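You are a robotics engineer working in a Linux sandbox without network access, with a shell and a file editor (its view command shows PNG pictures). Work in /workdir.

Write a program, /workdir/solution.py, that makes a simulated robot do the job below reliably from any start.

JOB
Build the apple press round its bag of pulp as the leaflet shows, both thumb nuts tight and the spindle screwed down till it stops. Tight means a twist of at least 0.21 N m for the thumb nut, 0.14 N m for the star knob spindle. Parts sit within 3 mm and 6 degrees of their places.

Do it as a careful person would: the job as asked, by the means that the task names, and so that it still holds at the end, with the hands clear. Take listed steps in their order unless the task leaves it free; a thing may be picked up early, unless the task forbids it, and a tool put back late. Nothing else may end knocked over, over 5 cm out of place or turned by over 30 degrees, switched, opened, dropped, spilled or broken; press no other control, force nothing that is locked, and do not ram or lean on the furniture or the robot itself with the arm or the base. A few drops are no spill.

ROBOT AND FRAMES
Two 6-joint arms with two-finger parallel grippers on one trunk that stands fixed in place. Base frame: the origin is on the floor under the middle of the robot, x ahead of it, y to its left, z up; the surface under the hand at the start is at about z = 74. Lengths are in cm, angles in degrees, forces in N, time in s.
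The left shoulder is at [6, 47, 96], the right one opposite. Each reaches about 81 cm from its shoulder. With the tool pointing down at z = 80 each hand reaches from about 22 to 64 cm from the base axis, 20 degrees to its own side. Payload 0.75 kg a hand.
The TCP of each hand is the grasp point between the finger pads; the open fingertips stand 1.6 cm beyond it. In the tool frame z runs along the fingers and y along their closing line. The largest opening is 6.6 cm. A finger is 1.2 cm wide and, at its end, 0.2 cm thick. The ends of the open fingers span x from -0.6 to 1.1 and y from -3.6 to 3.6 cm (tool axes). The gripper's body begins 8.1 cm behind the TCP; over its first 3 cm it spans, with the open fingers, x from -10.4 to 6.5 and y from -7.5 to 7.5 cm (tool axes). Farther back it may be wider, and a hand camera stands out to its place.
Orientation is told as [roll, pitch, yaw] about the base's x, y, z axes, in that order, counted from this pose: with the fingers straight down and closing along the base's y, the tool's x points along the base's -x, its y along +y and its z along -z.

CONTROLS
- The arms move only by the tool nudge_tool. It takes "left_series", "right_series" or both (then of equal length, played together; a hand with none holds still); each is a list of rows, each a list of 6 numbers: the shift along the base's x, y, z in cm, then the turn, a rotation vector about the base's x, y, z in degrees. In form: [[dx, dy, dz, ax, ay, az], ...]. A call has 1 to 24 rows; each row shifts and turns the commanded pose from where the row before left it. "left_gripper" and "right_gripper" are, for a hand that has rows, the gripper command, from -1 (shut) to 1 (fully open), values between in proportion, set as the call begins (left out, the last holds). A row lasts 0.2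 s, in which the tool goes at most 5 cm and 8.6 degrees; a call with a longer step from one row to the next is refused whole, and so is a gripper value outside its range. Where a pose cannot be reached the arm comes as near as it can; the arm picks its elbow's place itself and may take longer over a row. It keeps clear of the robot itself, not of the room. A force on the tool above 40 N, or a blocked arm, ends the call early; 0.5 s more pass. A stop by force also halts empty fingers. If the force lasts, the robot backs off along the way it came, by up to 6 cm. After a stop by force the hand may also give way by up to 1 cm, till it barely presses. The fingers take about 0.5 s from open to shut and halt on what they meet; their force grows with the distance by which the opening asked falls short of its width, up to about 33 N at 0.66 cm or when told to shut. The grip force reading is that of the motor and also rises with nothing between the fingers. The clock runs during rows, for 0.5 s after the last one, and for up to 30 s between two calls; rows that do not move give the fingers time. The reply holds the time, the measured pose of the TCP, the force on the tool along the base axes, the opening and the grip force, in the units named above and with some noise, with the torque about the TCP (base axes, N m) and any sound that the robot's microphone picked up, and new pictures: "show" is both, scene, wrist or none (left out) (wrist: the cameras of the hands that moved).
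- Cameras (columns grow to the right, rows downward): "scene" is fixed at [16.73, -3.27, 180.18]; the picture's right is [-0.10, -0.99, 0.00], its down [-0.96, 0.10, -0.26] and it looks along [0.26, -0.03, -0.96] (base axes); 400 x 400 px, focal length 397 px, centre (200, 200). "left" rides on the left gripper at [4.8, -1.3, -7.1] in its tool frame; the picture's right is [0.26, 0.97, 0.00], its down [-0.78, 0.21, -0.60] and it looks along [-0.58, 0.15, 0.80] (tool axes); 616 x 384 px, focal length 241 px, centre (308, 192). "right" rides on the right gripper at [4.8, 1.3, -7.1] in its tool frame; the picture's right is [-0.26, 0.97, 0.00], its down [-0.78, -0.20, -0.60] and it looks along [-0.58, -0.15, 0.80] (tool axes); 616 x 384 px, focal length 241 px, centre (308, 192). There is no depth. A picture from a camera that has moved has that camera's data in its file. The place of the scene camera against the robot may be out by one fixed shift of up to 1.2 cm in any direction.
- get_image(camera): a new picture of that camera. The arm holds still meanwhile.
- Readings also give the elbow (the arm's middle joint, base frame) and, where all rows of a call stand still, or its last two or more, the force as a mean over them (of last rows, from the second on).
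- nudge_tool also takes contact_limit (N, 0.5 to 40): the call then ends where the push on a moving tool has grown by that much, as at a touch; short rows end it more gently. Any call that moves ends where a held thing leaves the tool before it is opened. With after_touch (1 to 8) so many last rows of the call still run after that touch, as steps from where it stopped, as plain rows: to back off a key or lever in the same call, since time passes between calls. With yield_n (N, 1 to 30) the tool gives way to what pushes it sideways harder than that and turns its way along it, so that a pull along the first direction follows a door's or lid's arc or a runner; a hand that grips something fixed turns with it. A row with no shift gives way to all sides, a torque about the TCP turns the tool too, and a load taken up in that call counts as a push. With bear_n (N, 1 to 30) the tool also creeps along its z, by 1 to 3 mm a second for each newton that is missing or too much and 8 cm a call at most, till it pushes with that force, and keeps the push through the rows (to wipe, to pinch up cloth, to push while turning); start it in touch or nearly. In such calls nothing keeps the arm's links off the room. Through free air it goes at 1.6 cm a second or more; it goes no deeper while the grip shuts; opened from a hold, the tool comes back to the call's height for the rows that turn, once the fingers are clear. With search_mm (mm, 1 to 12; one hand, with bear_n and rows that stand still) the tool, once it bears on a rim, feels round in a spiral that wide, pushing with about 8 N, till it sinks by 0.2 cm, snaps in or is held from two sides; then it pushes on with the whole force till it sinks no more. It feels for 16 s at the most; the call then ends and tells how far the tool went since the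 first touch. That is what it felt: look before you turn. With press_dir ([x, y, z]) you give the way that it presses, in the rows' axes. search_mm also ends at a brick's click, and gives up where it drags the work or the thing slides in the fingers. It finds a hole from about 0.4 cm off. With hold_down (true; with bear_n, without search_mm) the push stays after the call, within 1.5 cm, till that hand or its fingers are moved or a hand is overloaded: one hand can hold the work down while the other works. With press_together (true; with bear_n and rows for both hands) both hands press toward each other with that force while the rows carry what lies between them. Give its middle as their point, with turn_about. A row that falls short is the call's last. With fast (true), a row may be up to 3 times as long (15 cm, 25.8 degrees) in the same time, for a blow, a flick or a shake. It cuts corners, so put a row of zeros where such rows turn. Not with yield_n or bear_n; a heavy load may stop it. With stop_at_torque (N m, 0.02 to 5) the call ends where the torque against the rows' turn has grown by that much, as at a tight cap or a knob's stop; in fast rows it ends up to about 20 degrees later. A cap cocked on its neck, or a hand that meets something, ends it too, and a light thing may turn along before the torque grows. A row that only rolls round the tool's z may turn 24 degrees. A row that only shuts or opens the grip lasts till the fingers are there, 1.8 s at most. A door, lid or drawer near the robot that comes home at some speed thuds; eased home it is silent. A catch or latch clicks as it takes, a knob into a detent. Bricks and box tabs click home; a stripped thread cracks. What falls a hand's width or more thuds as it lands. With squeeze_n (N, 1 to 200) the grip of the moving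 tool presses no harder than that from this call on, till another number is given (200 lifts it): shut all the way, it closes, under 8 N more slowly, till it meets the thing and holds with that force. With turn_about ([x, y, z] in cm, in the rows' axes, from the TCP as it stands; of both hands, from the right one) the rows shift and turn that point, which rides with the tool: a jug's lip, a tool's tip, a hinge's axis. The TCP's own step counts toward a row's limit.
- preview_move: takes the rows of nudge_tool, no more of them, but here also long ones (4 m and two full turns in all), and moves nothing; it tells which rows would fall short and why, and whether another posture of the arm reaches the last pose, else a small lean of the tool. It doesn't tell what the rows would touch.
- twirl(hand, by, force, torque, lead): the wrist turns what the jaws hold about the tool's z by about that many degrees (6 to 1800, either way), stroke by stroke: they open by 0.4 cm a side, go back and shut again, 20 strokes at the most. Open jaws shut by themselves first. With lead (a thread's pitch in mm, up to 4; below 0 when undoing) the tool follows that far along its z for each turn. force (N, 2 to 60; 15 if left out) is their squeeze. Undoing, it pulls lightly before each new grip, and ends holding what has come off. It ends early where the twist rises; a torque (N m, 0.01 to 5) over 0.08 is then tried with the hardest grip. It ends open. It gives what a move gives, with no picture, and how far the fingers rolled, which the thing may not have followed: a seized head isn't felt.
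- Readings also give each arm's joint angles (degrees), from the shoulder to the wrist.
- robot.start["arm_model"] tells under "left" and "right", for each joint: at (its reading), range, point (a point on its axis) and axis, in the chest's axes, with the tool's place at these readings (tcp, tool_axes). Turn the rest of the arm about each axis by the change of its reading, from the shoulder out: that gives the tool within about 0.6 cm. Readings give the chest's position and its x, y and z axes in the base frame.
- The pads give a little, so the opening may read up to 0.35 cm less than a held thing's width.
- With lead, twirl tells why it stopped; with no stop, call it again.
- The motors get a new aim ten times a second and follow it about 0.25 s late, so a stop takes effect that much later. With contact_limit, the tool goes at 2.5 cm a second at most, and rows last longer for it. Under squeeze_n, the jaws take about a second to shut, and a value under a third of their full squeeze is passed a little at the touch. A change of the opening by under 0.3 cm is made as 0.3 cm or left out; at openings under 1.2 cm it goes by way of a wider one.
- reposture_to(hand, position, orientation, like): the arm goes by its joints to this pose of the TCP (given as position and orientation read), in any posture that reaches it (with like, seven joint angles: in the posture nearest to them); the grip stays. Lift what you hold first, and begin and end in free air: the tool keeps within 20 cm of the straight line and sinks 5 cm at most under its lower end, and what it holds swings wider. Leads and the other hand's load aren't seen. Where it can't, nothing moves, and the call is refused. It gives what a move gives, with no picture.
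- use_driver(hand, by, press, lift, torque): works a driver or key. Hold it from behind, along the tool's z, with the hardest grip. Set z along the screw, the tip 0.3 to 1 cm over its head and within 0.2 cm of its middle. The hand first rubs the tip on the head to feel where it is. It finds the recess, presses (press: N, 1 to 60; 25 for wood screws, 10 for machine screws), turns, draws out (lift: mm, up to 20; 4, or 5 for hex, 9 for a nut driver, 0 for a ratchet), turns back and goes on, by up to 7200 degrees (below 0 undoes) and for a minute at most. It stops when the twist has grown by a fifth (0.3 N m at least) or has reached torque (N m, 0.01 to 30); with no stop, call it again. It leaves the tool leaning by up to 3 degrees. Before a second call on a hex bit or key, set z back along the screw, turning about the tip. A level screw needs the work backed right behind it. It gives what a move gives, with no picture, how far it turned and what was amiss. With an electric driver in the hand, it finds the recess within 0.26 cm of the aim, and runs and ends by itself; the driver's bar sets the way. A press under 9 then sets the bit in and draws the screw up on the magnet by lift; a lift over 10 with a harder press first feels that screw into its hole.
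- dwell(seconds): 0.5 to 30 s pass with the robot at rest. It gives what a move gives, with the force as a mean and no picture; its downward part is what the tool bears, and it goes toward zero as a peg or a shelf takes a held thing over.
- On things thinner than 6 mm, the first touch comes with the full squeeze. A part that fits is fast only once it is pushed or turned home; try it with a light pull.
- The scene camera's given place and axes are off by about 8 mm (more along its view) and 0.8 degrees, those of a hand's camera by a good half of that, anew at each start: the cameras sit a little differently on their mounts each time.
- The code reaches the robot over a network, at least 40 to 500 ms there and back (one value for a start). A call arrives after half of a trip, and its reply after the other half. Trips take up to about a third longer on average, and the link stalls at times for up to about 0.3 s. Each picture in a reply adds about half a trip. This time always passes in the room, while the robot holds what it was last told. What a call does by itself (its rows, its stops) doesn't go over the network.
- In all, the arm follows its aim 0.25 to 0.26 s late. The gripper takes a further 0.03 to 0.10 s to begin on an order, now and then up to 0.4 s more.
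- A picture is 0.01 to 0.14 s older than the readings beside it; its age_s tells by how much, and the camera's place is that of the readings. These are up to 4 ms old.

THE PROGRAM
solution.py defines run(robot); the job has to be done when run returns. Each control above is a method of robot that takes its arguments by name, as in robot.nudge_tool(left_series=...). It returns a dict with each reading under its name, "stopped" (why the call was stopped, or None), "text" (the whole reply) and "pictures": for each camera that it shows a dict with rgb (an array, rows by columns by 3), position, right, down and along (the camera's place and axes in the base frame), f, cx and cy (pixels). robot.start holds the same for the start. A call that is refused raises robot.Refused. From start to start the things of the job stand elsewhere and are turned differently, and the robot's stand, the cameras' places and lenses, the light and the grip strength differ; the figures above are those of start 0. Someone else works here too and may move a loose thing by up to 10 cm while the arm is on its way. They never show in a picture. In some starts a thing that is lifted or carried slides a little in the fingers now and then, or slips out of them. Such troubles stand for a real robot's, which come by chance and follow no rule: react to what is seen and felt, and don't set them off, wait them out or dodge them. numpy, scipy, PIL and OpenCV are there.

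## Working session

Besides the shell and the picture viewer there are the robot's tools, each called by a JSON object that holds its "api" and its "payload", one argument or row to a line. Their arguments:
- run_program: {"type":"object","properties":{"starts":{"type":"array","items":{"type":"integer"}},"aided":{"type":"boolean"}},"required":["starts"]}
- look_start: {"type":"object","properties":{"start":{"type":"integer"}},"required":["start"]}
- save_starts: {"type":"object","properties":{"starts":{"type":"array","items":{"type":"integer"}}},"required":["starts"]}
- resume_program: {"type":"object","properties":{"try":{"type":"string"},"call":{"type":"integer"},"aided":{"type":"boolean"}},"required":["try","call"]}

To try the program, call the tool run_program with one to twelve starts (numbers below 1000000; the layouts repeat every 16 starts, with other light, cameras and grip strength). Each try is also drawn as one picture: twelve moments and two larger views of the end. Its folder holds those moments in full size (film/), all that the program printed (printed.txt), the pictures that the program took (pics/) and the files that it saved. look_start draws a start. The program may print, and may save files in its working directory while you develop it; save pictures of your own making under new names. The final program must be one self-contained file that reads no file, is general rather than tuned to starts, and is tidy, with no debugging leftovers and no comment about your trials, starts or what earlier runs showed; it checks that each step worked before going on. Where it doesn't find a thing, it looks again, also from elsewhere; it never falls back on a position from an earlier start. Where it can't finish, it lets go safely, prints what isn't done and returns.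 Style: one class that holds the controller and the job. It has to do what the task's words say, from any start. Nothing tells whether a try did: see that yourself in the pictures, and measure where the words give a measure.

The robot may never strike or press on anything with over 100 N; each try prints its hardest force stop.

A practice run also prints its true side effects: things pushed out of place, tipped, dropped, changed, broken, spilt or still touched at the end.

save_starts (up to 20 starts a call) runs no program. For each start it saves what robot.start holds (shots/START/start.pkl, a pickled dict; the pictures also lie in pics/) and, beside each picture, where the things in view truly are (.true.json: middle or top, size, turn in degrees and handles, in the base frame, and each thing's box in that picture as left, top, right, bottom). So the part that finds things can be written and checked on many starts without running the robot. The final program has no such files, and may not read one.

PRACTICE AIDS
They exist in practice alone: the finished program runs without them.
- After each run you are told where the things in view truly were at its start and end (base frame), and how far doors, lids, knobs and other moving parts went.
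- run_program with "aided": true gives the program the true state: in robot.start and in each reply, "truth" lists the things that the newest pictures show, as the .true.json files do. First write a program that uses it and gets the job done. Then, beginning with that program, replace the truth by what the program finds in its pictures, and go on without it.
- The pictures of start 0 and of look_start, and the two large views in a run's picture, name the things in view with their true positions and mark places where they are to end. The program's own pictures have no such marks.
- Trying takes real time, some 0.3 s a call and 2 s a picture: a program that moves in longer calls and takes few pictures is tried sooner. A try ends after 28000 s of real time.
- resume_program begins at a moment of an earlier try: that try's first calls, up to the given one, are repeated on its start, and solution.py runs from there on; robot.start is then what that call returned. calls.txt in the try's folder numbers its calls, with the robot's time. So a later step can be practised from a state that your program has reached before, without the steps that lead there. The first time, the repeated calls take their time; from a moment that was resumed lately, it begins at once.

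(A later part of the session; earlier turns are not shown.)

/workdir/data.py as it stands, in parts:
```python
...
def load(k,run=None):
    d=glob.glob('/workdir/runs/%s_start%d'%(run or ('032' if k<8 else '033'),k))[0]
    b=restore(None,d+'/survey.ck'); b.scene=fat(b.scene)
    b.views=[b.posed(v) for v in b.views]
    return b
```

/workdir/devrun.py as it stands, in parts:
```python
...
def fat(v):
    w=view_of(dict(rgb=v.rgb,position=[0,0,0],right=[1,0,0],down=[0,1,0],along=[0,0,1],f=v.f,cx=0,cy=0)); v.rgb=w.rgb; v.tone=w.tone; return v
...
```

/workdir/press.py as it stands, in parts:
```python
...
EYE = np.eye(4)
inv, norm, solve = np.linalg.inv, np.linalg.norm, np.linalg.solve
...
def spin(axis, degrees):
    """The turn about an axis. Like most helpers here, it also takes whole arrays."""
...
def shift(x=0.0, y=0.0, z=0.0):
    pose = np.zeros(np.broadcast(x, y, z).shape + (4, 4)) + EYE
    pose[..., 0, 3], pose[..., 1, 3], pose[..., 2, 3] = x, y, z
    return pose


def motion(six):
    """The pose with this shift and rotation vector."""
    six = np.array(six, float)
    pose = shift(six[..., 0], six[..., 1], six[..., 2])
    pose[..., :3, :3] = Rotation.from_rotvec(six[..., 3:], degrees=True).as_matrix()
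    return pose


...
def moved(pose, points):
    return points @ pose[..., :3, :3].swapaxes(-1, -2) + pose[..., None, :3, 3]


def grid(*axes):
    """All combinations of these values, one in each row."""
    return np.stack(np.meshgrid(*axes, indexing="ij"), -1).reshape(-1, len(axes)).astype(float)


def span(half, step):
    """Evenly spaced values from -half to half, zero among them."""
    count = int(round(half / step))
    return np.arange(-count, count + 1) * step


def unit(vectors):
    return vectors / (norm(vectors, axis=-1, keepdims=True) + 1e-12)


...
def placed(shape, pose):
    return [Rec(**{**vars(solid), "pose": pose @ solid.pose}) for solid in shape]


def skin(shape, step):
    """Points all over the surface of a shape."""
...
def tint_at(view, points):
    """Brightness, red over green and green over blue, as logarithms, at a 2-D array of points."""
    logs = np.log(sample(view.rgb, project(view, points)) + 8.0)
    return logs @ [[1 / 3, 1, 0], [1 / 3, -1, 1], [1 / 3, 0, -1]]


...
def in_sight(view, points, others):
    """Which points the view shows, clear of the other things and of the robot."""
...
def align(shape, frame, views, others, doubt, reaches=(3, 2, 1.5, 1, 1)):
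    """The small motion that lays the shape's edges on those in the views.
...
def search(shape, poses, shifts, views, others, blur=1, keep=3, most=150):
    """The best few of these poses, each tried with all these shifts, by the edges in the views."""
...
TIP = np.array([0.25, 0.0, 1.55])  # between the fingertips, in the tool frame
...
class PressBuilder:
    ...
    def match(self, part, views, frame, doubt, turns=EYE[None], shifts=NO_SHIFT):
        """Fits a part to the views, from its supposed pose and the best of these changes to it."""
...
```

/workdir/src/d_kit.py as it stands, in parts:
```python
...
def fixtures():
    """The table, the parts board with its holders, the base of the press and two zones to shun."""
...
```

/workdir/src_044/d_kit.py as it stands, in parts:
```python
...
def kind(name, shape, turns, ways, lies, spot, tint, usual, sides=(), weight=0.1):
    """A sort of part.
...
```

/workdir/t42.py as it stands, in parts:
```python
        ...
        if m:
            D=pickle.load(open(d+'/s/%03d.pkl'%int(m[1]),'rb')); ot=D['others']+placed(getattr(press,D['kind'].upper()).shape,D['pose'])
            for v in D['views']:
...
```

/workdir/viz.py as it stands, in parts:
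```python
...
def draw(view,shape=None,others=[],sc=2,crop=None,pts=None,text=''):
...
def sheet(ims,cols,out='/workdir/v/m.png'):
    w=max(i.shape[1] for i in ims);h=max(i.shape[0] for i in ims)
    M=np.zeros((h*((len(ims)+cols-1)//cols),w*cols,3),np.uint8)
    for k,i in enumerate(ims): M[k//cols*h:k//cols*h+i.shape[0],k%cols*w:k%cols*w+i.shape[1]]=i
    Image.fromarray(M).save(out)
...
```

View /workdir/v/m.png

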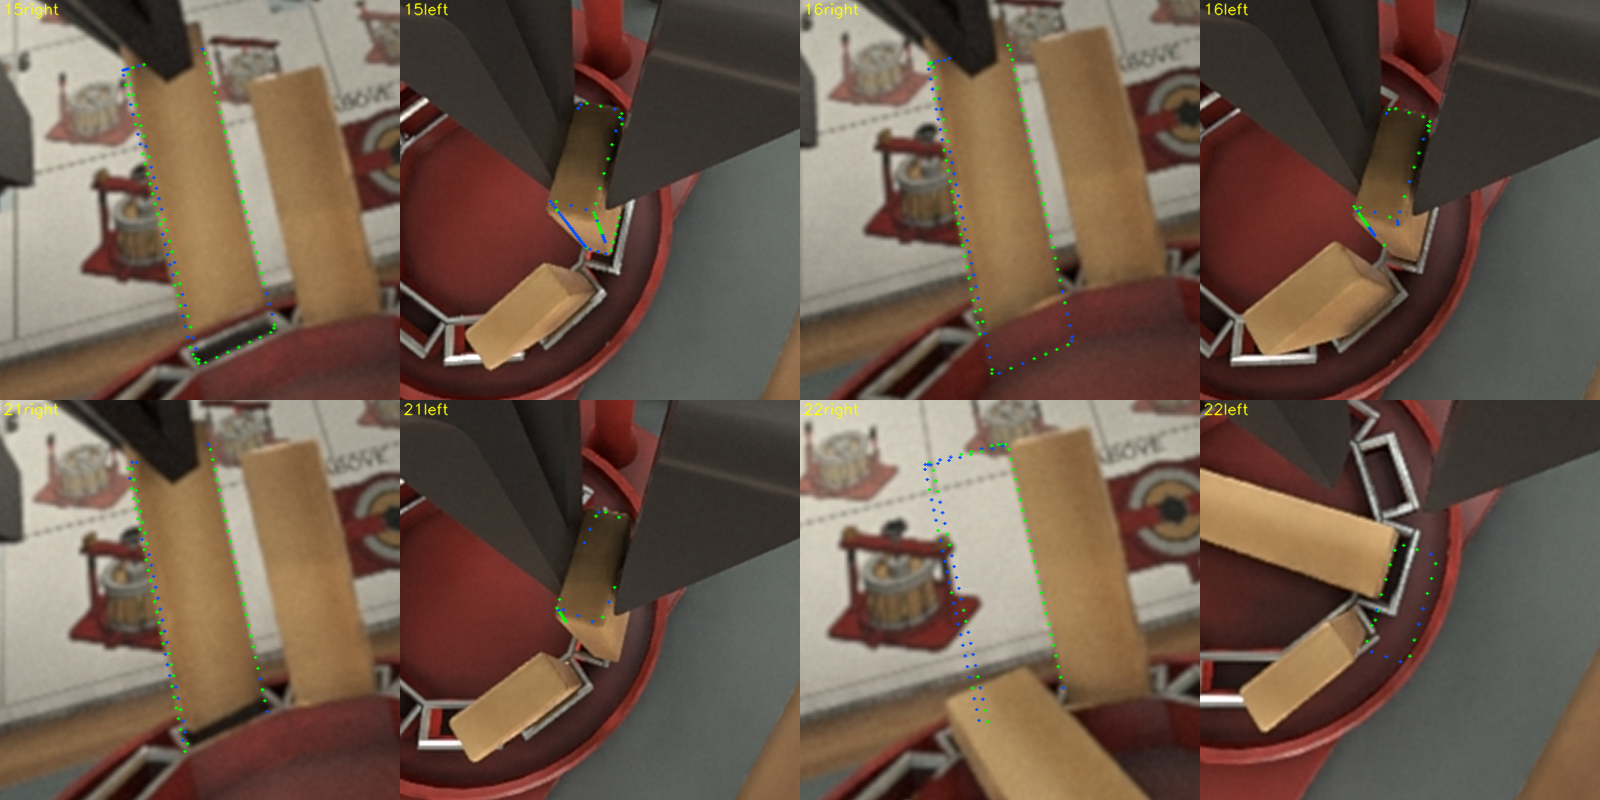

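```bash
cd /workdir && cat > t43.py <<'E'
"""errors of the fits against the truth"""
import re,glob,sys,numpy as np,collections
def vec(s): return np.array([float(x) for x in s.split()])
def rows(run):
    for d in sorted(glob.glob('runs/%s_*'%run)):
        L=open(d+'/log.txt').read().split('\n')
        for i,l in enumerate(L):
            m=re.match(r'   TRUE (\w+) (held|free) (\d) \[(.*?)\] minus est \[(.*?)\] (\S+)',l)
            if m:
                n=int(re.match(r'  \[s(\d+)',L[i-1])[1]); src=L[i-2]
                yield dict(d=d,n=n,kind=m[1],held=m[2],nv=int(m[3]),true=vec(m[4]),err=vec(m[5]),tilt=m[6],src=src,what=src.split()[0])
if __name__=='__main__':
    T=collections.defaultdict(list)
    for r in rows(sys.argv[1]):
        if r['what'] in('grip','part'): T[r['kind'],r['what'],r['nv']].append(r)
    for k in sorted(T):
        E=np.array([r['err'] for r in T[k]]); n=np.linalg.norm(E,axis=1); g=n<.3
        print(k,len(E),'mean',E[g].mean(0).round(2),'sd',E[g].std(0).round(2),'>.2:',(n>.2).sum(),'>.3:',[(r['d'][-2:],r['n'],round(float(x),2)) for r,x in zip(T[k],n) if x>.3][:12])
E
python t43.py 047; grep -h "NOW" runs/047_start{50,54,57,67,68}/log.txt | awk '{print}' | cut -c1-60 | wc -l
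```

```text
('bag', 'grip', 2) 67 mean [-0.03  0.01  0.02] sd [0.06 0.06 0.05] >.2: 5 >.3: [('68', 84, 0.36), ('68', 85, 0.43), ('68', 87, 0.31)]
('bag', 'part', 1) 15 mean [-0.05  0.03 -0.04] sd [0.04 0.05 0.05] >.2: 0 >.3: []
('bag', 'part', 2) 16 mean [-0.02  0.01  0.  ] sd [0.05 0.05 0.03] >.2: 0 >.3: []
('beam', 'grip', 2) 17 mean [-0.01  0.02  0.05] sd [0.04 0.05 0.05] >.2: 0 >.3: []
('beam', 'part', 1) 7 mean [-0.05  0.1   0.01] sd [0.03 0.05 0.04] >.2: 0 >.3: []
('beam', 'part', 2) 8 mean [-0.02  0.04  0.03] sd [0.03 0.07 0.03] >.2: 0 >.3: []
('hoop', 'grip', 2) 25 mean [-0.02  0.03  0.01] sd [0.04 0.04 0.03] >.2: 0 >.3: []
('hoop', 'part', 1) 9 mean [-0.06  0.04  0.04] sd [0.05 0.02 0.03] >.2: 1 >.3: [('57', 70, 1.84)]
('hoop', 'part', 2) 7 mean [-0.    0.04  0.03] sd [0.03 0.01 0.01] >.2: 0 >.3: []
('nut', 'grip', 2) 3 mean [-0.04  0.04  0.04] sd [0.02 0.01 0.02] >.2: 1 >.3: [('71', 123, 19.76)]
('nut', 'part', 1) 5 mean [-0.   -0.01 -0.02] sd [0.01 0.   0.03] >.2: 1 >.3: [('71', 126, 19.63)]
('nut', 'part', 2) 3 mean [-0.02  0.    0.  ] sd [0.01 0.02 0.02] >.2: 1 >.3: [('71', 133, 19.58)]
('plate', 'grip', 2) 27 mean [-0.    0.02  0.06] sd [0.03 0.04 0.04] >.2: 0 >.3: []
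('plate', 'part', 1) 9 mean [-0.01  0.05  0.01] sd [0.03 0.03 0.03] >.2: 0 >.3: []
('plate', 'part', 2) 8 mean [-0.02  0.02  0.06] sd [0.03 0.05 0.03] >.2: 0 >.3: []
('sleeve', 'grip', 2) 34 mean [0.01 0.02 0.01] sd [0.04 0.04 0.04] >.2: 0 >.3: []
('sleeve', 'part', 1) 16 mean [0.01 0.01 0.  ] sd [0.03 0.04 0.04] >.2: 0 >.3: []
('sleeve', 'part', 2) 16 mean [0.   0.01 0.05] sd [0.04 0.04 0.02] >.2: 0 >.3: []
('stave', 'grip', 2) 238 mean [0.   0.01 0.02] sd [0.05 0.04 0.06] >.2: 13 >.3: [('49', 15, 0.95), ('49', 16, 1.01), ('49', 17, 1.78), ('49', 18, 1.15), ('49', 19, 1.39), ('49', 20, 0.89), ('49', 21, 0.84), ('54', 49, 0.82), ('68', 66, 0.33), ('69', 36, 0.36)]
('stave', 'part', 1) 114 mean [-0.01 -0.   -0.01] sd [0.05 0.04 0.02] >.2: 5 >.3: [('50', 30, 0.49), ('50', 47, 0.76), ('50', 56, 0.7), ('68', 56, 0.74), ('69', 56, 0.59)]
('stave', 'part', 2) 118 mean [-0.    0.02 -0.02] sd [0.04 0.04 0.03] >.2: 3 >.3: [('49', 22, 2.73), ('70', 17, 0.54), ('70', 19, 0.58)]
128
```

```bash
cd /workdir && cat > t44.py <<'E'
"""collects candidates of match() on stored fits, with features, for right and for perturbed priors"""
from devrun import *
from t43 import rows
press.log=lambda *a: None
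FX=fixtures(); rng=np.random.default_rng(int(sys.argv[2])); out=[]
def evenness(kind,pose,views,others):
    P=moved(pose,kind.skin[::len(kind.skin)//300+1]); res=[]
    c=P.mean(0); P=P-0.12*unit(P-c)
    for v in views:
        t=tint_at(v,P[None])[0,in_sight(v,P,others)]
        res.append(t)
    return res
def cands(kind,pose,views,others,frame,doubt,turns,shifts):
    shape=kind.shape; starts=search(shape,frame@turns@inv(frame)@pose,shifts@frame[:3,:3].T,views,others,1,4); F=[]
    for start in [pose]+starts:
        fit=align(placed(shape,start),start@inv(pose)@frame,views,others,doubt,(2,1.5,1,1,1)); p=fit.change@start
        F.append(dict(pose=p,share=fit.share,count=fit.count,tints=[t.astype(np.float16) for t in evenness(kind,p,views,others)]))
    return F
R=[r for r in rows(sys.argv[1]) if r['what'] in('grip','part')]
for k,r in enumerate(R):
    if k%2!=int(sys.argv[2]): continue
    e=norm(r['err'])
    if e>2.0 or (r['d'].endswith('49') and r['n']>16) or (r['kind']=='hoop' and e>1): continue
    D=pickle.load(open(r['d']+'/s/%03d.pkl'%r['n'],'rb')); kind=getattr(press,r['kind'].upper()); views=[fat(v) for v in D['views']]; others=FX+D['others']
    true=shift(*r['err'])@D['pose'] if e>.2 else D['pose']
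    for mode in 0,1:
        if r['what']=='grip':
            tool=min(D['tools'].values(),key=lambda t:norm((t-true)[:3,3])); frame=tool@shift(*TIP)@shift(z=-.6); sl=span(2,.1)
            d=motion([*rng.normal(0,.06,3),*rng.normal(0,.7,3)]) if mode==0 else motion([rng.uniform(-1,1),rng.normal(0,.05),rng.uniform(-1,1),0,rng.uniform(-15,15),0])
            prior=frame@d@inv(frame)@true
            F=cands(kind,prior,views,others,frame,[.2,.15,.2,3,4,3],spin(Y,span(30,2)),grid(sl,span(.2,.1),sl))
        else:
            prior=shift(*rng.normal(0,.05,2))@true if mode==0 else shift(*rng.uniform(-.8,.8,2))@true
            F=cands(kind,prior,views,others,shift(*prior[:3,3]),(.15,.15,.15 if r['nv']>1 else .03,2,2,2),EYE[None],grid(span(1,.1),span(1,.1),[0]))
        out.append(dict(r=r,mode=mode,true=true,prior=prior,F=F))
pickle.dump(out,open('cand%s.pkl'%sys.argv[2],'wb'))
E
export OMP_NUM_THREADS=1 OPENBLAS_NUM_THREADS=1; time (python t44.py 047 0 & python t44.py 047 1; wait)
```

```text
Still running in the background as job /tmp/bash_jobs.1000/c841ef7aea0b (pid 14765).
```

```bash
cd /workdir && python - <<'E'
import glob,re,collections
ev=collections.Counter(); moves=collections.Counter(); n=0
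for d in sorted(glob.glob('runs/0[34]*_start*')):
    try: L=open(d+'/log.txt').read().split('\n')
    except: continue
    if not any(l.startswith('CHECKPOINT stock') for l in L): continue
    n+=1; mv=None; stage=''
    for i,l in enumerate(L):
        if l.startswith('MOVE'): mv=l.split(); stage='pre'; moves[mv[1],mv[3]]+=1
        if l.startswith('shut'): stage='lift'
        if l.startswith('lift'): stage='carry'
        if l.startswith('grip'): stage='seat'
        if l.startswith('TROUBLE') and re.search('left the tool|slipped|slid',l) and mv:
            nxt=next((x for x in L[i+1:i+40] if x.startswith(('identify','MOVE'))),'')
            print(d[5:],mv[1],mv[3],mv[5],stage,'left' if 'left the' in l else l[-22:],'|',re.sub(r'\s+',' ',nxt)[:95])
print(n,dict(moves))
E
```

```text
035_start1 stave w0.97 t20 seat as slid in the fingers | MOVE stave left w0.97 h7.63 t23 cost 8.4 drop 0.00 [ 8.5 28.2 0.8]->[ 8.5 28.2 0.8]
035_start11 stave w2.37 t60 seat as slid in the fingers | MOVE stave left w2.40 h9.02 t58 cost 3.2 drop 0.00 [ 5. -1.6 3.5]->[ 5. -1.6 3.5]
035_start2 nut w2.90 t36 seat left | MOVE spindle right w4.90 h7.47 t48 cost 3.3 drop 0.00 [ -3.1 -44.5 2.2]->[ 0. 0. 16.2]
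035_start6 bag w2.35 t36 carry left | 
036_start17 bag w2.35 t36 carry left | identify bag True True w 1.16 s 0.76 c 0.85 109 2 [ -7.47 -32.36 4.76] [-0. 0.01 1. ]
036_start17 spindle w4.90 t48 carry left | identify spindle True False w 0.95 s 0.57 c 0.74 91 1 [ -0.76 -43.44 3.89] [ 0.01 -0. -1. ]
036_start18 stave w0.98 t60 seat as slid in the fingers | MOVE stave left w0.98 h8.88 t58 cost 1.7 drop 0.00 [0. 5.3 3.5]->[0. 5.3 3.5]
036_start25 stave w2.37 t48 seat as slid in the fingers | MOVE stave left w2.39 h9.23 t25 cost 8.1 drop 0.00 [-8.5 34. 0.8]->[-8.5 34. 0.8]
036_start25 stave w2.39 t25 seat as slid in the fingers | MOVE stave left w2.39 h8.59 t47 cost 3.7 drop 0.70 [-5. 1.6 3.5]->[-5. 1.6 3.5]
036_start25 hoop w1.82 t0 pre left | identify hoop True True w 1.09 s 0.83 c 0.48 287 2 [ -9.48 -21.43 1.76] [-0. 0. 1.]
040_start36 stave w2.56 t54 carry left | identify stave False False w 0.53 s 0.44 c 0.30 59 1 [15.01 35.9 0.38] [-0. 1. 0.]
040_start42 stave w2.37 t30 seat as slid in the fingers | MOVE stave left w2.40 h9.24 t25 cost 2.8 drop 0.70 [-5. 1.6 3.5]->[-5. 1.6 3.5]
040_start42 stave w2.40 t25 seat as slid in the fingers | MOVE stave left w2.40 h8.65 t43 cost 2.7 drop 0.00 [-5. 1.6 3.5]->[-5. 1.6 3.5]
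040_start43 stave w2.37 t60 seat as slid in the fingers | MOVE stave left w2.40 h9.09 t58 cost 3.6 drop 0.00 [ 5. -1.6 3.5]->[ 5. -1.6 3.5]
045_start49 stave w0.98 t18 seat as slid in the fingers | MOVE stave left w1.00 h9.43 t19 cost 2.5 drop 0.40 [5. 1.6 3.5]->[5. 1.6 3.5]
045_start49 stave w1.00 t19 seat as slid in the fingers | MOVE stave left w1.00 h8.07 t19 cost 8.5 drop 0.00 [ 8.5 28.2 0.8]->[ 8.5 28.2 0.8]
045_start49 stave w1.00 t19 seat as slid in the fingers | MOVE stave left w1.00 h9.11 t18 cost 3.1 drop 0.40 [5. 1.6 3.5]->[5. 1.6 3.5]
045_start56 nut w2.90 t30 carry left | identify nut True True w 0.95 s 0.75 c 0.63 150 2 [-15.81 41.66 0.86] [-0.06 0. 1. ]
045_start60 hoop w1.82 t12 carry left | identify hoop True True w 1.10 s 0.84 c 0.51 347 2 [-10.65 -21.43 1.74] [-0.01 0. 1. ]
047_start57 bag w2.35 t0 carry left | identify bag True True w 1.14 s 0.74 c 0.86 90 2 [ -9.39 -33.68 4.92] [0.01 0. 1. ]
047_start64 stave w2.56 t30 carry  the stave has slipped | identify stave True False w 1.05 s 0.84 c 0.71 57 1 [14.77 -9.34 0.44] [ 0.1 0.99 -0.04]
047_start68 hoop w1.82 t24 carry left | identify hoop True True w 1.17 s 0.86 c 0.67 228 2 [-16.94 -27.47 1.74] [-0. -0.01 1. ]
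047_start68 plate w4.00 t30 carry left | identify plate True True w 0.92 s 0.68 c 0.64 179 2 [ 0.34 -19.99 2.73] [-0.02 0.01 1. ]
46 {('stave', 'w2.37'): 278, ('stave', 'w0.98'): 263, ('stave', 'w0.97'): 5, ('hoop', 'w1.82'): 42, ('bag', 'w2.35'): 53, ('plate', 'w4.00'): 37, ('sleeve', 'w1.76'): 76, ('beam', 'w3.20'): 33, ('nut', 'w2.90'): 77, ('spindle', 'w4.90'): 36, ('stave', 'w2.56'): 72, ('beam', 'w3.27'): 1, ('stave', 'w2.40'): 15, ('stave', 'w2.39'): 2, ('stave', 'w1.00'): 4, ('bag', 'w2.38'): 1}
```

```bash
cd /workdir && for s in 50 54 57 67 68; do echo "== $s"; grep -E "^MOVE stave" runs/047_start$s/log.txt | awk '{$1="";$2="";print}' | sed 's/  */ /g; s/drop //; s/cost //' | cut -c1-80; done; cat t39.py
```

```text
== 50
 left w2.37 h8.37 t42 9.7 0.00 [ 8.5 34. 0.8]->[-5. 1.6 3.5]
 right w2.37 h7.95 t48 3.8 0.00 [-5.1 1.7 3.5]->[ 5. -1.6 3.5]
 left w2.37 h8.37 t42 11.1 0.00 [ 8.5 28.2 0.8]->[-5. 1.6 3.5]
 right w2.56 h9.03 t36 5.5 0.70 [-5.1 1.7 3.4]->[5. 1.6 3.5]
 left w2.56 h8.50 t36 9.4 0.00 [ 8.5 22.4 0.8]->[-5. 1.6 3.5]
 right w0.98 h8.38 t12 4.0 0.40 [-5. 1.6 3.4]->[ 3.1 -4.3 3.5]
 left w2.56 h8.50 t36 11.0 0.00 [ 8.5 16.6 0.8]->[-5. 1.6 3.5]
 right w2.37 h9.07 t30 5.5 0.70 [-4.9 1.6 3.4]->[3.1 4.3 3.5]
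 left w2.37 h9.03 t36 6.6 0.00 [ 0. 34. 0.8]->[-3.1 4.3 3.5]
 right w0.98 h8.33 t36 1.7 0.00 [-3.2 4.2 3.5]->[-0. -5.3 3.5]
 left w0.98 h7.71 t60 4.9 0.00 [ 0. 28.2 0.8]->[0. 5.3 3.5]
 left w0.98 h8.14 t60 4.9 0.00 [ 0. 22.4 0.8]->[-3.1 -4.3 3.5]
 left w2.37 h9.03 t36 4.3 0.00 [ 0. 16.6 0.8]->[-3.1 4.3 3.5]
 left w2.37 h7.95 t48 8.8 0.00 [-8.5 34. 0.8]->[-5. 1.6 3.5]
 right w0.98 h8.39 t18 1.2 0.00 [-4.9 1.6 3.4]->[-5. -1.6 3.5]
 left w2.37 h7.95 t48 5.5 0.00 [-8.5 28.2 0.8]->[-5. 1.6 3.5]
== 54
 left w2.37 h8.45 t30 3.1 0.00 [ 8.5 34. 0.8]->[ 5. -1.6 3.5]
 left w0.98 h8.23 t18 6.3 0.70 [ 8.5 28.2 0.8]->[5. 1.6 3.5]
 left w2.37 h9.07 t30 5.6 0.70 [ 8.5 22.4 0.8]->[ 3.1 -4.3 3.5]
 left w0.98 h8.38 t12 3.2 0.40 [ 8.5 16.6 0.8]->[3.1 4.3 3.5]
 left w0.98 h7.88 t48 3.0 0.00 [ 0. 34. 0.8]->[-0. -5.3 3.5]
 left w0.98 h8.38 t12 1.7 0.00 [ 0. 28.2 0.8]->[0. 5.3 3.5]
 left w0.98 h8.38 t24 1.2 0.00 [ 0. 22.4 0.8]->[-3.1 -4.3 3.5]
 left w0.98 h8.38 t12 1.4 0.00 [ 0. 16.6 0.8]->[-3.1 4.3 3.5]
 left w0.98 h8.39 t18 1.1 0.00 [-8.5 34. 0.8]->[-5. -1.6 3.5]
 left w0.98 h8.38 t12 1.1 0.00 [-8.5 28.2 0.8]->[-5. 1.6 3.5]
== 57
 left w2.37 h9.07 t30 5.0 0.00 [ 8.5 34. 0.8]->[-3.1 4.3 3.5]
 right w0.98 h8.37 t6 0.6 0.00 [-3.2 4.3 3.5]->[ 5. -1.6 3.5]
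 left w2.37 h9.07 t30 5.2 0.00 [ 8.5 28.2 0.8]->[-3.1 4.3 3.5]
 right w0.98 h8.38 t12 0.8 0.00 [-3.1 4.3 3.5]->[5. 1.6 3.5]
 left w2.37 h9.07 t30 4.9 0.00 [ 8.5 22.4 0.8]->[-3.1 4.3 3.5]
 right w0.98 h8.37 t6 0.5 0.00 [-3.1 4.3 3.4]->[ 3.1 -4.3 3.5]
 left w2.56 h8.50 t36 6.7 0.00 [ 8.5 16.6 0.8]->[-5. 1.6 3.5]
 right w0.98 h8.35 t0 1.3 0.00 [-5. 1.7 3.5]->[3.1 4.3 3.5]
 left w2.37 h9.07 t30 6.0 0.00 [ 0. 34. 0.8]->[-3.1 4.3 3.5]
 right w0.98 h8.38 t12 1.3 0.00 [-3.2 4.3 3.5]->[-0. -5.3 3.5]
 left w2.37 h8.53 t48 5.6 0.40 [ 0. 28.2 0.8]->[0. 5.3 3.5]
 left w0.98 h7.80 t54 5.4 0.00 [ 0. 22.4 0.8]->[-3.1 -4.3 3.5]
 left w2.37 h9.03 t36 4.4 0.40 [ 0. 16.6 0.8]->[-3.1 4.3 3.5]
 left w0.98 h8.33 t36 7.1 0.70 [-8.5 34. 0.8]->[-5. -1.6 3.5]
 left w2.37 h8.53 t48 5.7 0.00 [-8.5 28.2 0.8]->[-5. 1.6 3.5]
== 67
 left w2.37 h8.42 t36 6.7 0.00 [ 8.5 34. 0.8]->[-5. 1.6 3.5]
 right w2.37 h8.47 t24 2.1 0.00 [-5.1 1.6 3.5]->[ 5. -1.6 3.5]
 left w2.37 h8.42 t36 9.0 0.00 [ 8.5 28.2 0.8]->[-5. 1.6 3.5]
 right w2.37 h9.10 t24 4.5 0.70 [-5.1 1.6 3.5]->[5. 1.6 3.5]
 left w2.37 h8.42 t36 5.2 0.00 [ 8.5 22.4 0.8]->[-5. 1.6 3.5]
 right w0.98 h8.37 t6 0.8 0.00 [-5.1 1.6 3.5]->[ 3.1 -4.3 3.5]
 left w2.56 h8.53 t30 9.6 0.00 [ 8.5 16.6 0.8]->[-5. 1.6 3.5]
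 right w2.37 h9.10 t24 4.7 0.70 [-5. 1.6 3.5]->[3.1 4.3 3.5]
 left w2.37 h9.07 t30 5.8 0.00 [ 0. 34. 0.8]->[-3.1 4.3 3.5]
 right w0.98 h8.38 t12 1.5 0.00 [-3.1 4.3 3.5]->[-0. -5.3 3.5]
 left w0.98 h7.88 t48 3.2 0.00 [ 0. 28.2 0.8]->[0. 5.3 3.5]
 left w0.98 h7.80 t54 3.4 0.00 [ 0. 22.4 0.8]->[-3.1 -4.3 3.5]
 left w2.37 h9.03 t36 4.6 0.40 [ 0. 16.6 0.8]->[-3.1 4.3 3.5]
 left w0.98 h8.36 t30 4.6 0.00 [-8.5 34. 0.8]->[-5. -1.6 3.5]
 left w2.37 h8.73 t36 4.9 0.00 [-8.5 28.2 0.8]->[-5. 1.6 3.5]
== 68
 left w2.37 h8.45 t30 10.7 0.00 [ 8.5 34. 0.8]->[-5. 1.6 3.5]
 left w2.37 h7.76 t60 6.6 0.00 [-5.1 1.6 3.5]->[ 5. -1.6 3.5]
 left w2.37 h8.45 t30 10.2 0.00 [ 8.5 28.2 0.8]->[-5. 1.6 3.5]
 right w2.56 h8.97 t42 6.1 0.70 [-5.1 1.6 3.5]->[5. 1.6 3.5]
 left w2.37 h8.47 t24 13.7 0.00 [ 8.5 22.4 0.8]->[ 8.5 28.2 0.8]
 left w2.56 h8.42 t54 10.4 0.70 [ 8.6 28.3 0.8]->[ 3.1 -4.3 3.5]
 left w2.56 h8.53 t30 14.3 0.00 [ 8.5 16.6 0.8]->[-5. 1.6 3.5]
 right w2.37 h8.97 t42 9.2 0.70 [-4.9 1.6 3.5]->[3.1 4.3 3.5]
 left w2.37 h9.10 t24 6.0 0.00 [ 0. 34. 0.8]->[-3.1 4.3 3.5]
 right w0.98 h8.33 t36 1.7 0.00 [-3.2 4.3 3.5]->[-0. -5.3 3.5]
 left w0.98 h7.96 t42 2.7 0.00 [ 0. 28.2 0.8]->[0. 5.3 3.5]
 left w0.98 h8.25 t48 2.8 0.00 [ 0. 22.4 0.8]->[-3.1 -4.3 3.5]
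 left w2.37 h9.03 t36 4.4 0.40 [ 0. 16.6 0.8]->[-3.1 4.3 3.5]
 left w0.98 h8.36 t30 3.5 0.00 [-8.5 34. 0.8]->[-5. -1.6 3.5]
 left w2.37 h8.82 t30 5.2 0.40 [-8.5 28.2 0.8]->[-5. 1.6 3.5]
import sys
if sys.argv[1]=='old':
    import importlib.util; sp=importlib.util.spec_from_file_location('press','/tmp/oldp/press.py'); m=importlib.util.module_from_spec(sp); sys.modules['press']=m; sp.loader.exec_module(m)
import t36
from t36 import *
t36.COMPARE=False
for k in sys.argv[2:]:
    b=restore(None,'runs/040_start%s/stock.ck'%k,Sim); dry(b,True)
    for part,target in list(b.steps())[-3:]:
        a=b.arc(part,target); print(a.hand,a.length,a.door,a.first[:3,2])
    print([a.joints for a in b.arms.values()])
```

```bash
cd /workdir && cat /tmp/bash_jobs.1000/c841ef7aea0b/stderr | tail -5; cat > t45.py <<'E'
from devrun import *
C=sum([pickle.load(open(f,'rb')) for f in sys.argv[1:]],[])
def ev(f,tol,pool=False):
    o=[]
    for t in f['tints']:
        if len(t)>8:
            t=t.astype(float)[:,1:]; o.append(np.exp(-.5*(norm(t-np.median(t,0),axis=1)/tol)**4))
    if not o: return 0
    return np.concatenate(o).mean() if pool else np.mean([x.mean() for x in o])
for c in C:
    k=getattr(press,c['r']['kind'].upper()); ends=np.array([[0,0,0],[0,0,k.skin[:,2].max()]])
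    for f in c['F']:
        f['err']=norm(moved(f['pose'],ends)-moved(c['true'],ends),axis=1).max(); f['away']=norm(moved(f['pose'],ends)-moved(c['prior'],ends),axis=1).max()
        for tol in .1,.15,.22: f[tol]=ev(f,tol); f[tol,1]=ev(f,tol,True)
def test(name,score,show=False):
    row=[]
    for grp in ('stave','grip'),('stave','part',1),('stave','part',2),('other',):
        for mode in 0,1:
            S=[c for c in C if c['mode']==mode and ((c['r']['kind'],c['r']['what'],c['r']['nv'])[:len(grp)]==grp or grp[0]=='other' and c['r']['kind']!='stave')]
            bad=[c for c in S if max(enumerate(c['F']),key=lambda p:score(p[0],p[1]))[1]['err']>.35]
            row.append('%d/%d'%(len(bad),len(S)))
            if show and mode==0: print(grp,[(c['r']['d'][-2:],c['r']['n']) for c in bad])
    print('%-22s'%name,*['%8s'%x for x in row])
if __name__=='__main__':
    test('oracle',lambda i,f:-f['err'])
    test('now',lambda i,f:f['share']+.02*(i==0),True)
    test('bonus .05',lambda i,f:f['share']+.05*(i==0))
    for tol in .1,.15,.22,(.1,1),(.15,1):
        for w in .5,1,2:
            test('tol %s w %s'%(tol,w),lambda i,f:f['share']+w*f[tol]+.02*(i==0))
    for a in .03,.06,.1:
        test('tol .15 w1 away %s'%a,lambda i,f:f['share']+f[.15]+.02*(i==0)-a*min(f['away'],1),True)
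E
export OMP_NUM_THREADS=1; python t45.py cand0.pkl cand1.pkl
```

```text
real	11m24.897s
user	21m42.707s
sys	0m45.333s
oracle                    2/233   17/233    0/114    1/114    0/117    0/117    1/288    3/288
('stave', 'grip') [('49', 16), ('57', 12), ('67', 56), ('49', 15), ('54', 49), ('67', 57), ('70', 16)]
('stave', 'part', 1) [('50', 47), ('68', 46), ('68', 56), ('50', 30), ('50', 56), ('69', 56)]
('stave', 'part', 2) [('70', 17), ('70', 19)]
('other',) [('68', 83), ('68', 85), ('68', 84), ('68', 86), ('68', 90)]
now                       7/233   23/233    6/114    5/114    2/117    1/117    5/288    5/288
bonus .05                 5/233   23/233    5/114    5/114    1/117    1/117    3/288    4/288
tol 0.1 w 0.5             8/233   20/233    6/114    6/114    0/117    0/117    4/288    5/288
tol 0.1 w 1               9/233   22/233    9/114    6/114    1/117    0/117    3/288    7/288
tol 0.1 w 2              10/233   22/233   13/114   10/114    2/117    1/117    6/288   12/288
tol 0.15 w 0.5            8/233   21/233    7/114    6/114    0/117    0/117    4/288    6/288
tol 0.15 w 1              9/233   22/233    8/114    6/114    0/117    0/117    5/288    8/288
tol 0.15 w 2              9/233   21/233   10/114    6/114    1/117    0/117    6/288   12/288
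tol 0.22 w 0.5            7/233   23/233    7/114    5/114    0/117    1/117    4/288    6/288
tol 0.22 w 1              9/233   21/233    7/114    6/114    0/117    0/117    4/288    6/288
tol 0.22 w 2              8/233   20/233    8/114    6/114    0/117    0/117    6/288    6/288
tol (0.1, 1) w 0.5        8/233   21/233    6/114    6/114    0/117    0/117    4/288    5/288
tol (0.1, 1) w 1         10/233   23/233    9/114    6/114    1/117    0/117    3/288    5/288
tol (0.1, 1) w 2         12/233   22/233   13/114   10/114    1/117    1/117    5/288    8/288
tol (0.15, 1) w 0.5       8/233   21/233    7/114    6/114    0/117    0/117    3/288    5/288
tol (0.15, 1) w 1         9/233   22/233    8/114    6/114    0/117    0/117    3/288    5/288
tol (0.15, 1) w 2        10/233   21/233   10/114    6/114    1/117    0/117    3/288    5/288
('stave', 'grip') [('49', 16), ('57', 12), ('57', 68), ('67', 56), ('49', 15), ('67', 57)]
('stave', 'part', 1) [('50', 47), ('68', 46), ('68', 56), ('50', 30), ('50', 56)]
('stave', 'part', 2) []
('other',) [('68', 85), ('68', 87), ('68', 84), ('68', 90), ('71', 80)]
tol .15 w1 away 0.03      6/233   21/233    5/114    6/114    0/117    0/117    5/288    8/288
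('stave', 'grip') [('57', 12), ('67', 56), ('49', 15), ('67', 57)]
('stave', 'part', 1) [('68', 56), ('50', 30), ('50', 56)]
('stave', 'part', 2) []
('other',) [('68', 85), ('68', 87), ('68', 84), ('68', 90)]
tol .15 w1 away 0.06      4/233   22/233    3/114    6/114    0/117    0/117    4/288    7/288
('stave', 'grip') [('57', 12), ('67', 56), ('49', 15), ('67', 57)]
('stave', 'part', 1) [('68', 56), ('50', 30), ('50', 56)]
('stave', 'part', 2) []
('other',) [('68', 85), ('68', 84), ('68', 90)]
tol .15 w1 away 0.1       4/233   23/233    3/114    5/114    0/117    0/117    3/288    9/288
```

```bash
cd /workdir && cat > t46.py <<'E'
import sys; want=[tuple(a.split('/')) for a in sys.argv[1:]]; sys.argv=['','cand0.pkl','cand1.pkl']
from t45 import *
ims=[]
for s,n in want:
    c=next(c for c in C if c['mode']==0 and c['r']['d'].endswith(s) and c['r']['n']==int(n)); print(s,n,c['r']['src'][:70],c['r']['err'])
    for f in c['F']: print('   err %.2f away %.2f share %.2f count %d even %.2f'%(f['err'],f['away'],f['share'],f['count'],f[.15]),[len(t) for t in f['tints']],((f['pose']-c['true'])@STAVE.middle)[:3,3].round(2))
    D=pickle.load(open(c['r']['d']+'/s/%03d.pkl'%int(n),'rb')); K=getattr(press,D['kind'].upper())
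    best=max(c['F'],key=lambda f:f['share']+f[.15])
    for pose in c['F'][0]['pose'],best['pose']:
        S=placed(K.shape,pose); P=moved(c['true'],K.skin); cc=(P.max(0)+P.min(0))/2; r=norm(P-cc,axis=1).max()*1.25+.8
        for v in D['views']:
            v=fat(v); ims.append(draw(v,S,fixtures()+D['others'],sc=min(8,200/(r*241/norm(v.pose[:3,3]-cc))),crop=(cc,200),text=s+'/'+n+v.hand))
sheet(ims,4)
E
export OMP_NUM_THREADS=1; python t46.py 49/15 57/12 67/56 50/30 68/56
```

```text
49 15 grip [-0.64  0.21  0.62 -0.12  1.87  1.81] 0.49 172 [ 0.16 -0.18  0.92]
   err 0.19 away 0.13 share 0.44 count 162 even 0.92 [175, 132] [-0.05  0.03 -0.13]
   err 1.38 away 1.31 share 0.51 count 146 even 0.87 [187, 150] [-0.47  0.13 -1.1 ]
   err 0.40 away 0.31 share 0.48 count 150 even 0.95 [177, 131] [-0.07  0.13 -0.15]
   err 0.94 away 0.92 share 0.48 count 168 even 0.89 [181, 132] [-0.16  0.15 -0.91]
   err 2.27 away 2.22 share 0.50 count 148 even 0.86 [168, 137] [-0.58  0.16 -2.09]
57 12 grip [ 0.06 -0.02 -0.06 -1.03  2.03 -1.4 ] 0.81 143 [ 0.02 -0.11  0.01]
   err 0.40 away 0.40 share 0.59 count 169 even 0.83 [145, 152] [-0.15  0.1   0.01]
   err 1.47 away 1.48 share 0.61 count 186 even 0.77 [186, 181] [ 0.06 -0.1   1.19]
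   err 1.81 away 1.82 share 0.59 count 184 even 0.75 [187, 182] [ 0.05 -0.09  1.38]
   err 2.24 away 2.25 share 0.60 count 177 even 0.73 [186, 183] [ 0.07 -0.12  1.66]
   err 1.53 away 1.54 share 0.60 count 186 even 0.77 [185, 180] [ 0.04 -0.07  1.2 ]
67 56 grip [-0.01 -0.02  0.03  0.03  0.22  1.73] 0.79 119 [-0.03  0.02  0.09]
   err 0.41 away 0.31 share 0.83 count 119 even 0.96 [167, 17] [-0.12 -0.17 -0.03]
   err 0.01 away 0.19 share 0.79 count 119 even 0.99 [167, 15] [-0. -0.  0.]
   err 0.97 away 0.80 share 0.78 count 110 even 0.90 [177, 11] [-0.24 -0.34 -0.68]
   err 0.02 away 0.19 share 0.79 count 119 even 0.99 [167, 15] [-0.01 -0.    0.01]
   err 0.96 away 0.79 share 0.79 count 109 even 0.91 [177, 9] [-0.23 -0.32 -0.7 ]
50 30 part [ 0.16  0.52 -0.    0.37  0.15  1.56] 0.75 95 [-0.27 -0.41  0.02]
   err 0.10 away 0.09 share 0.65 count 93 even 0.92 [144] [ 0.05 -0.06  0.  ]
   err 0.64 away 0.72 share 0.73 count 96 even 0.93 [147] [ 0.32  0.53 -0.  ]
   err 0.08 away 0.09 share 0.65 count 93 even 0.92 [144] [ 0.06 -0.03 -0.  ]
68 56 part [ 0.07 -0.75 -0.02 -0.19 -0.14 -2.22] 0.76 90 [-0.06  0.74  0.02]
   err 0.18 away 0.18 share 0.69 count 87 even 0.93 [142] [-0.01 -0.13 -0.  ]
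   err 0.24 away 0.24 share 0.71 count 88 even 0.93 [143] [-0.01 -0.17 -0.01]
   err 0.72 away 0.73 share 0.77 count 90 even 0.96 [144] [ 0.05 -0.7  -0.02]
```

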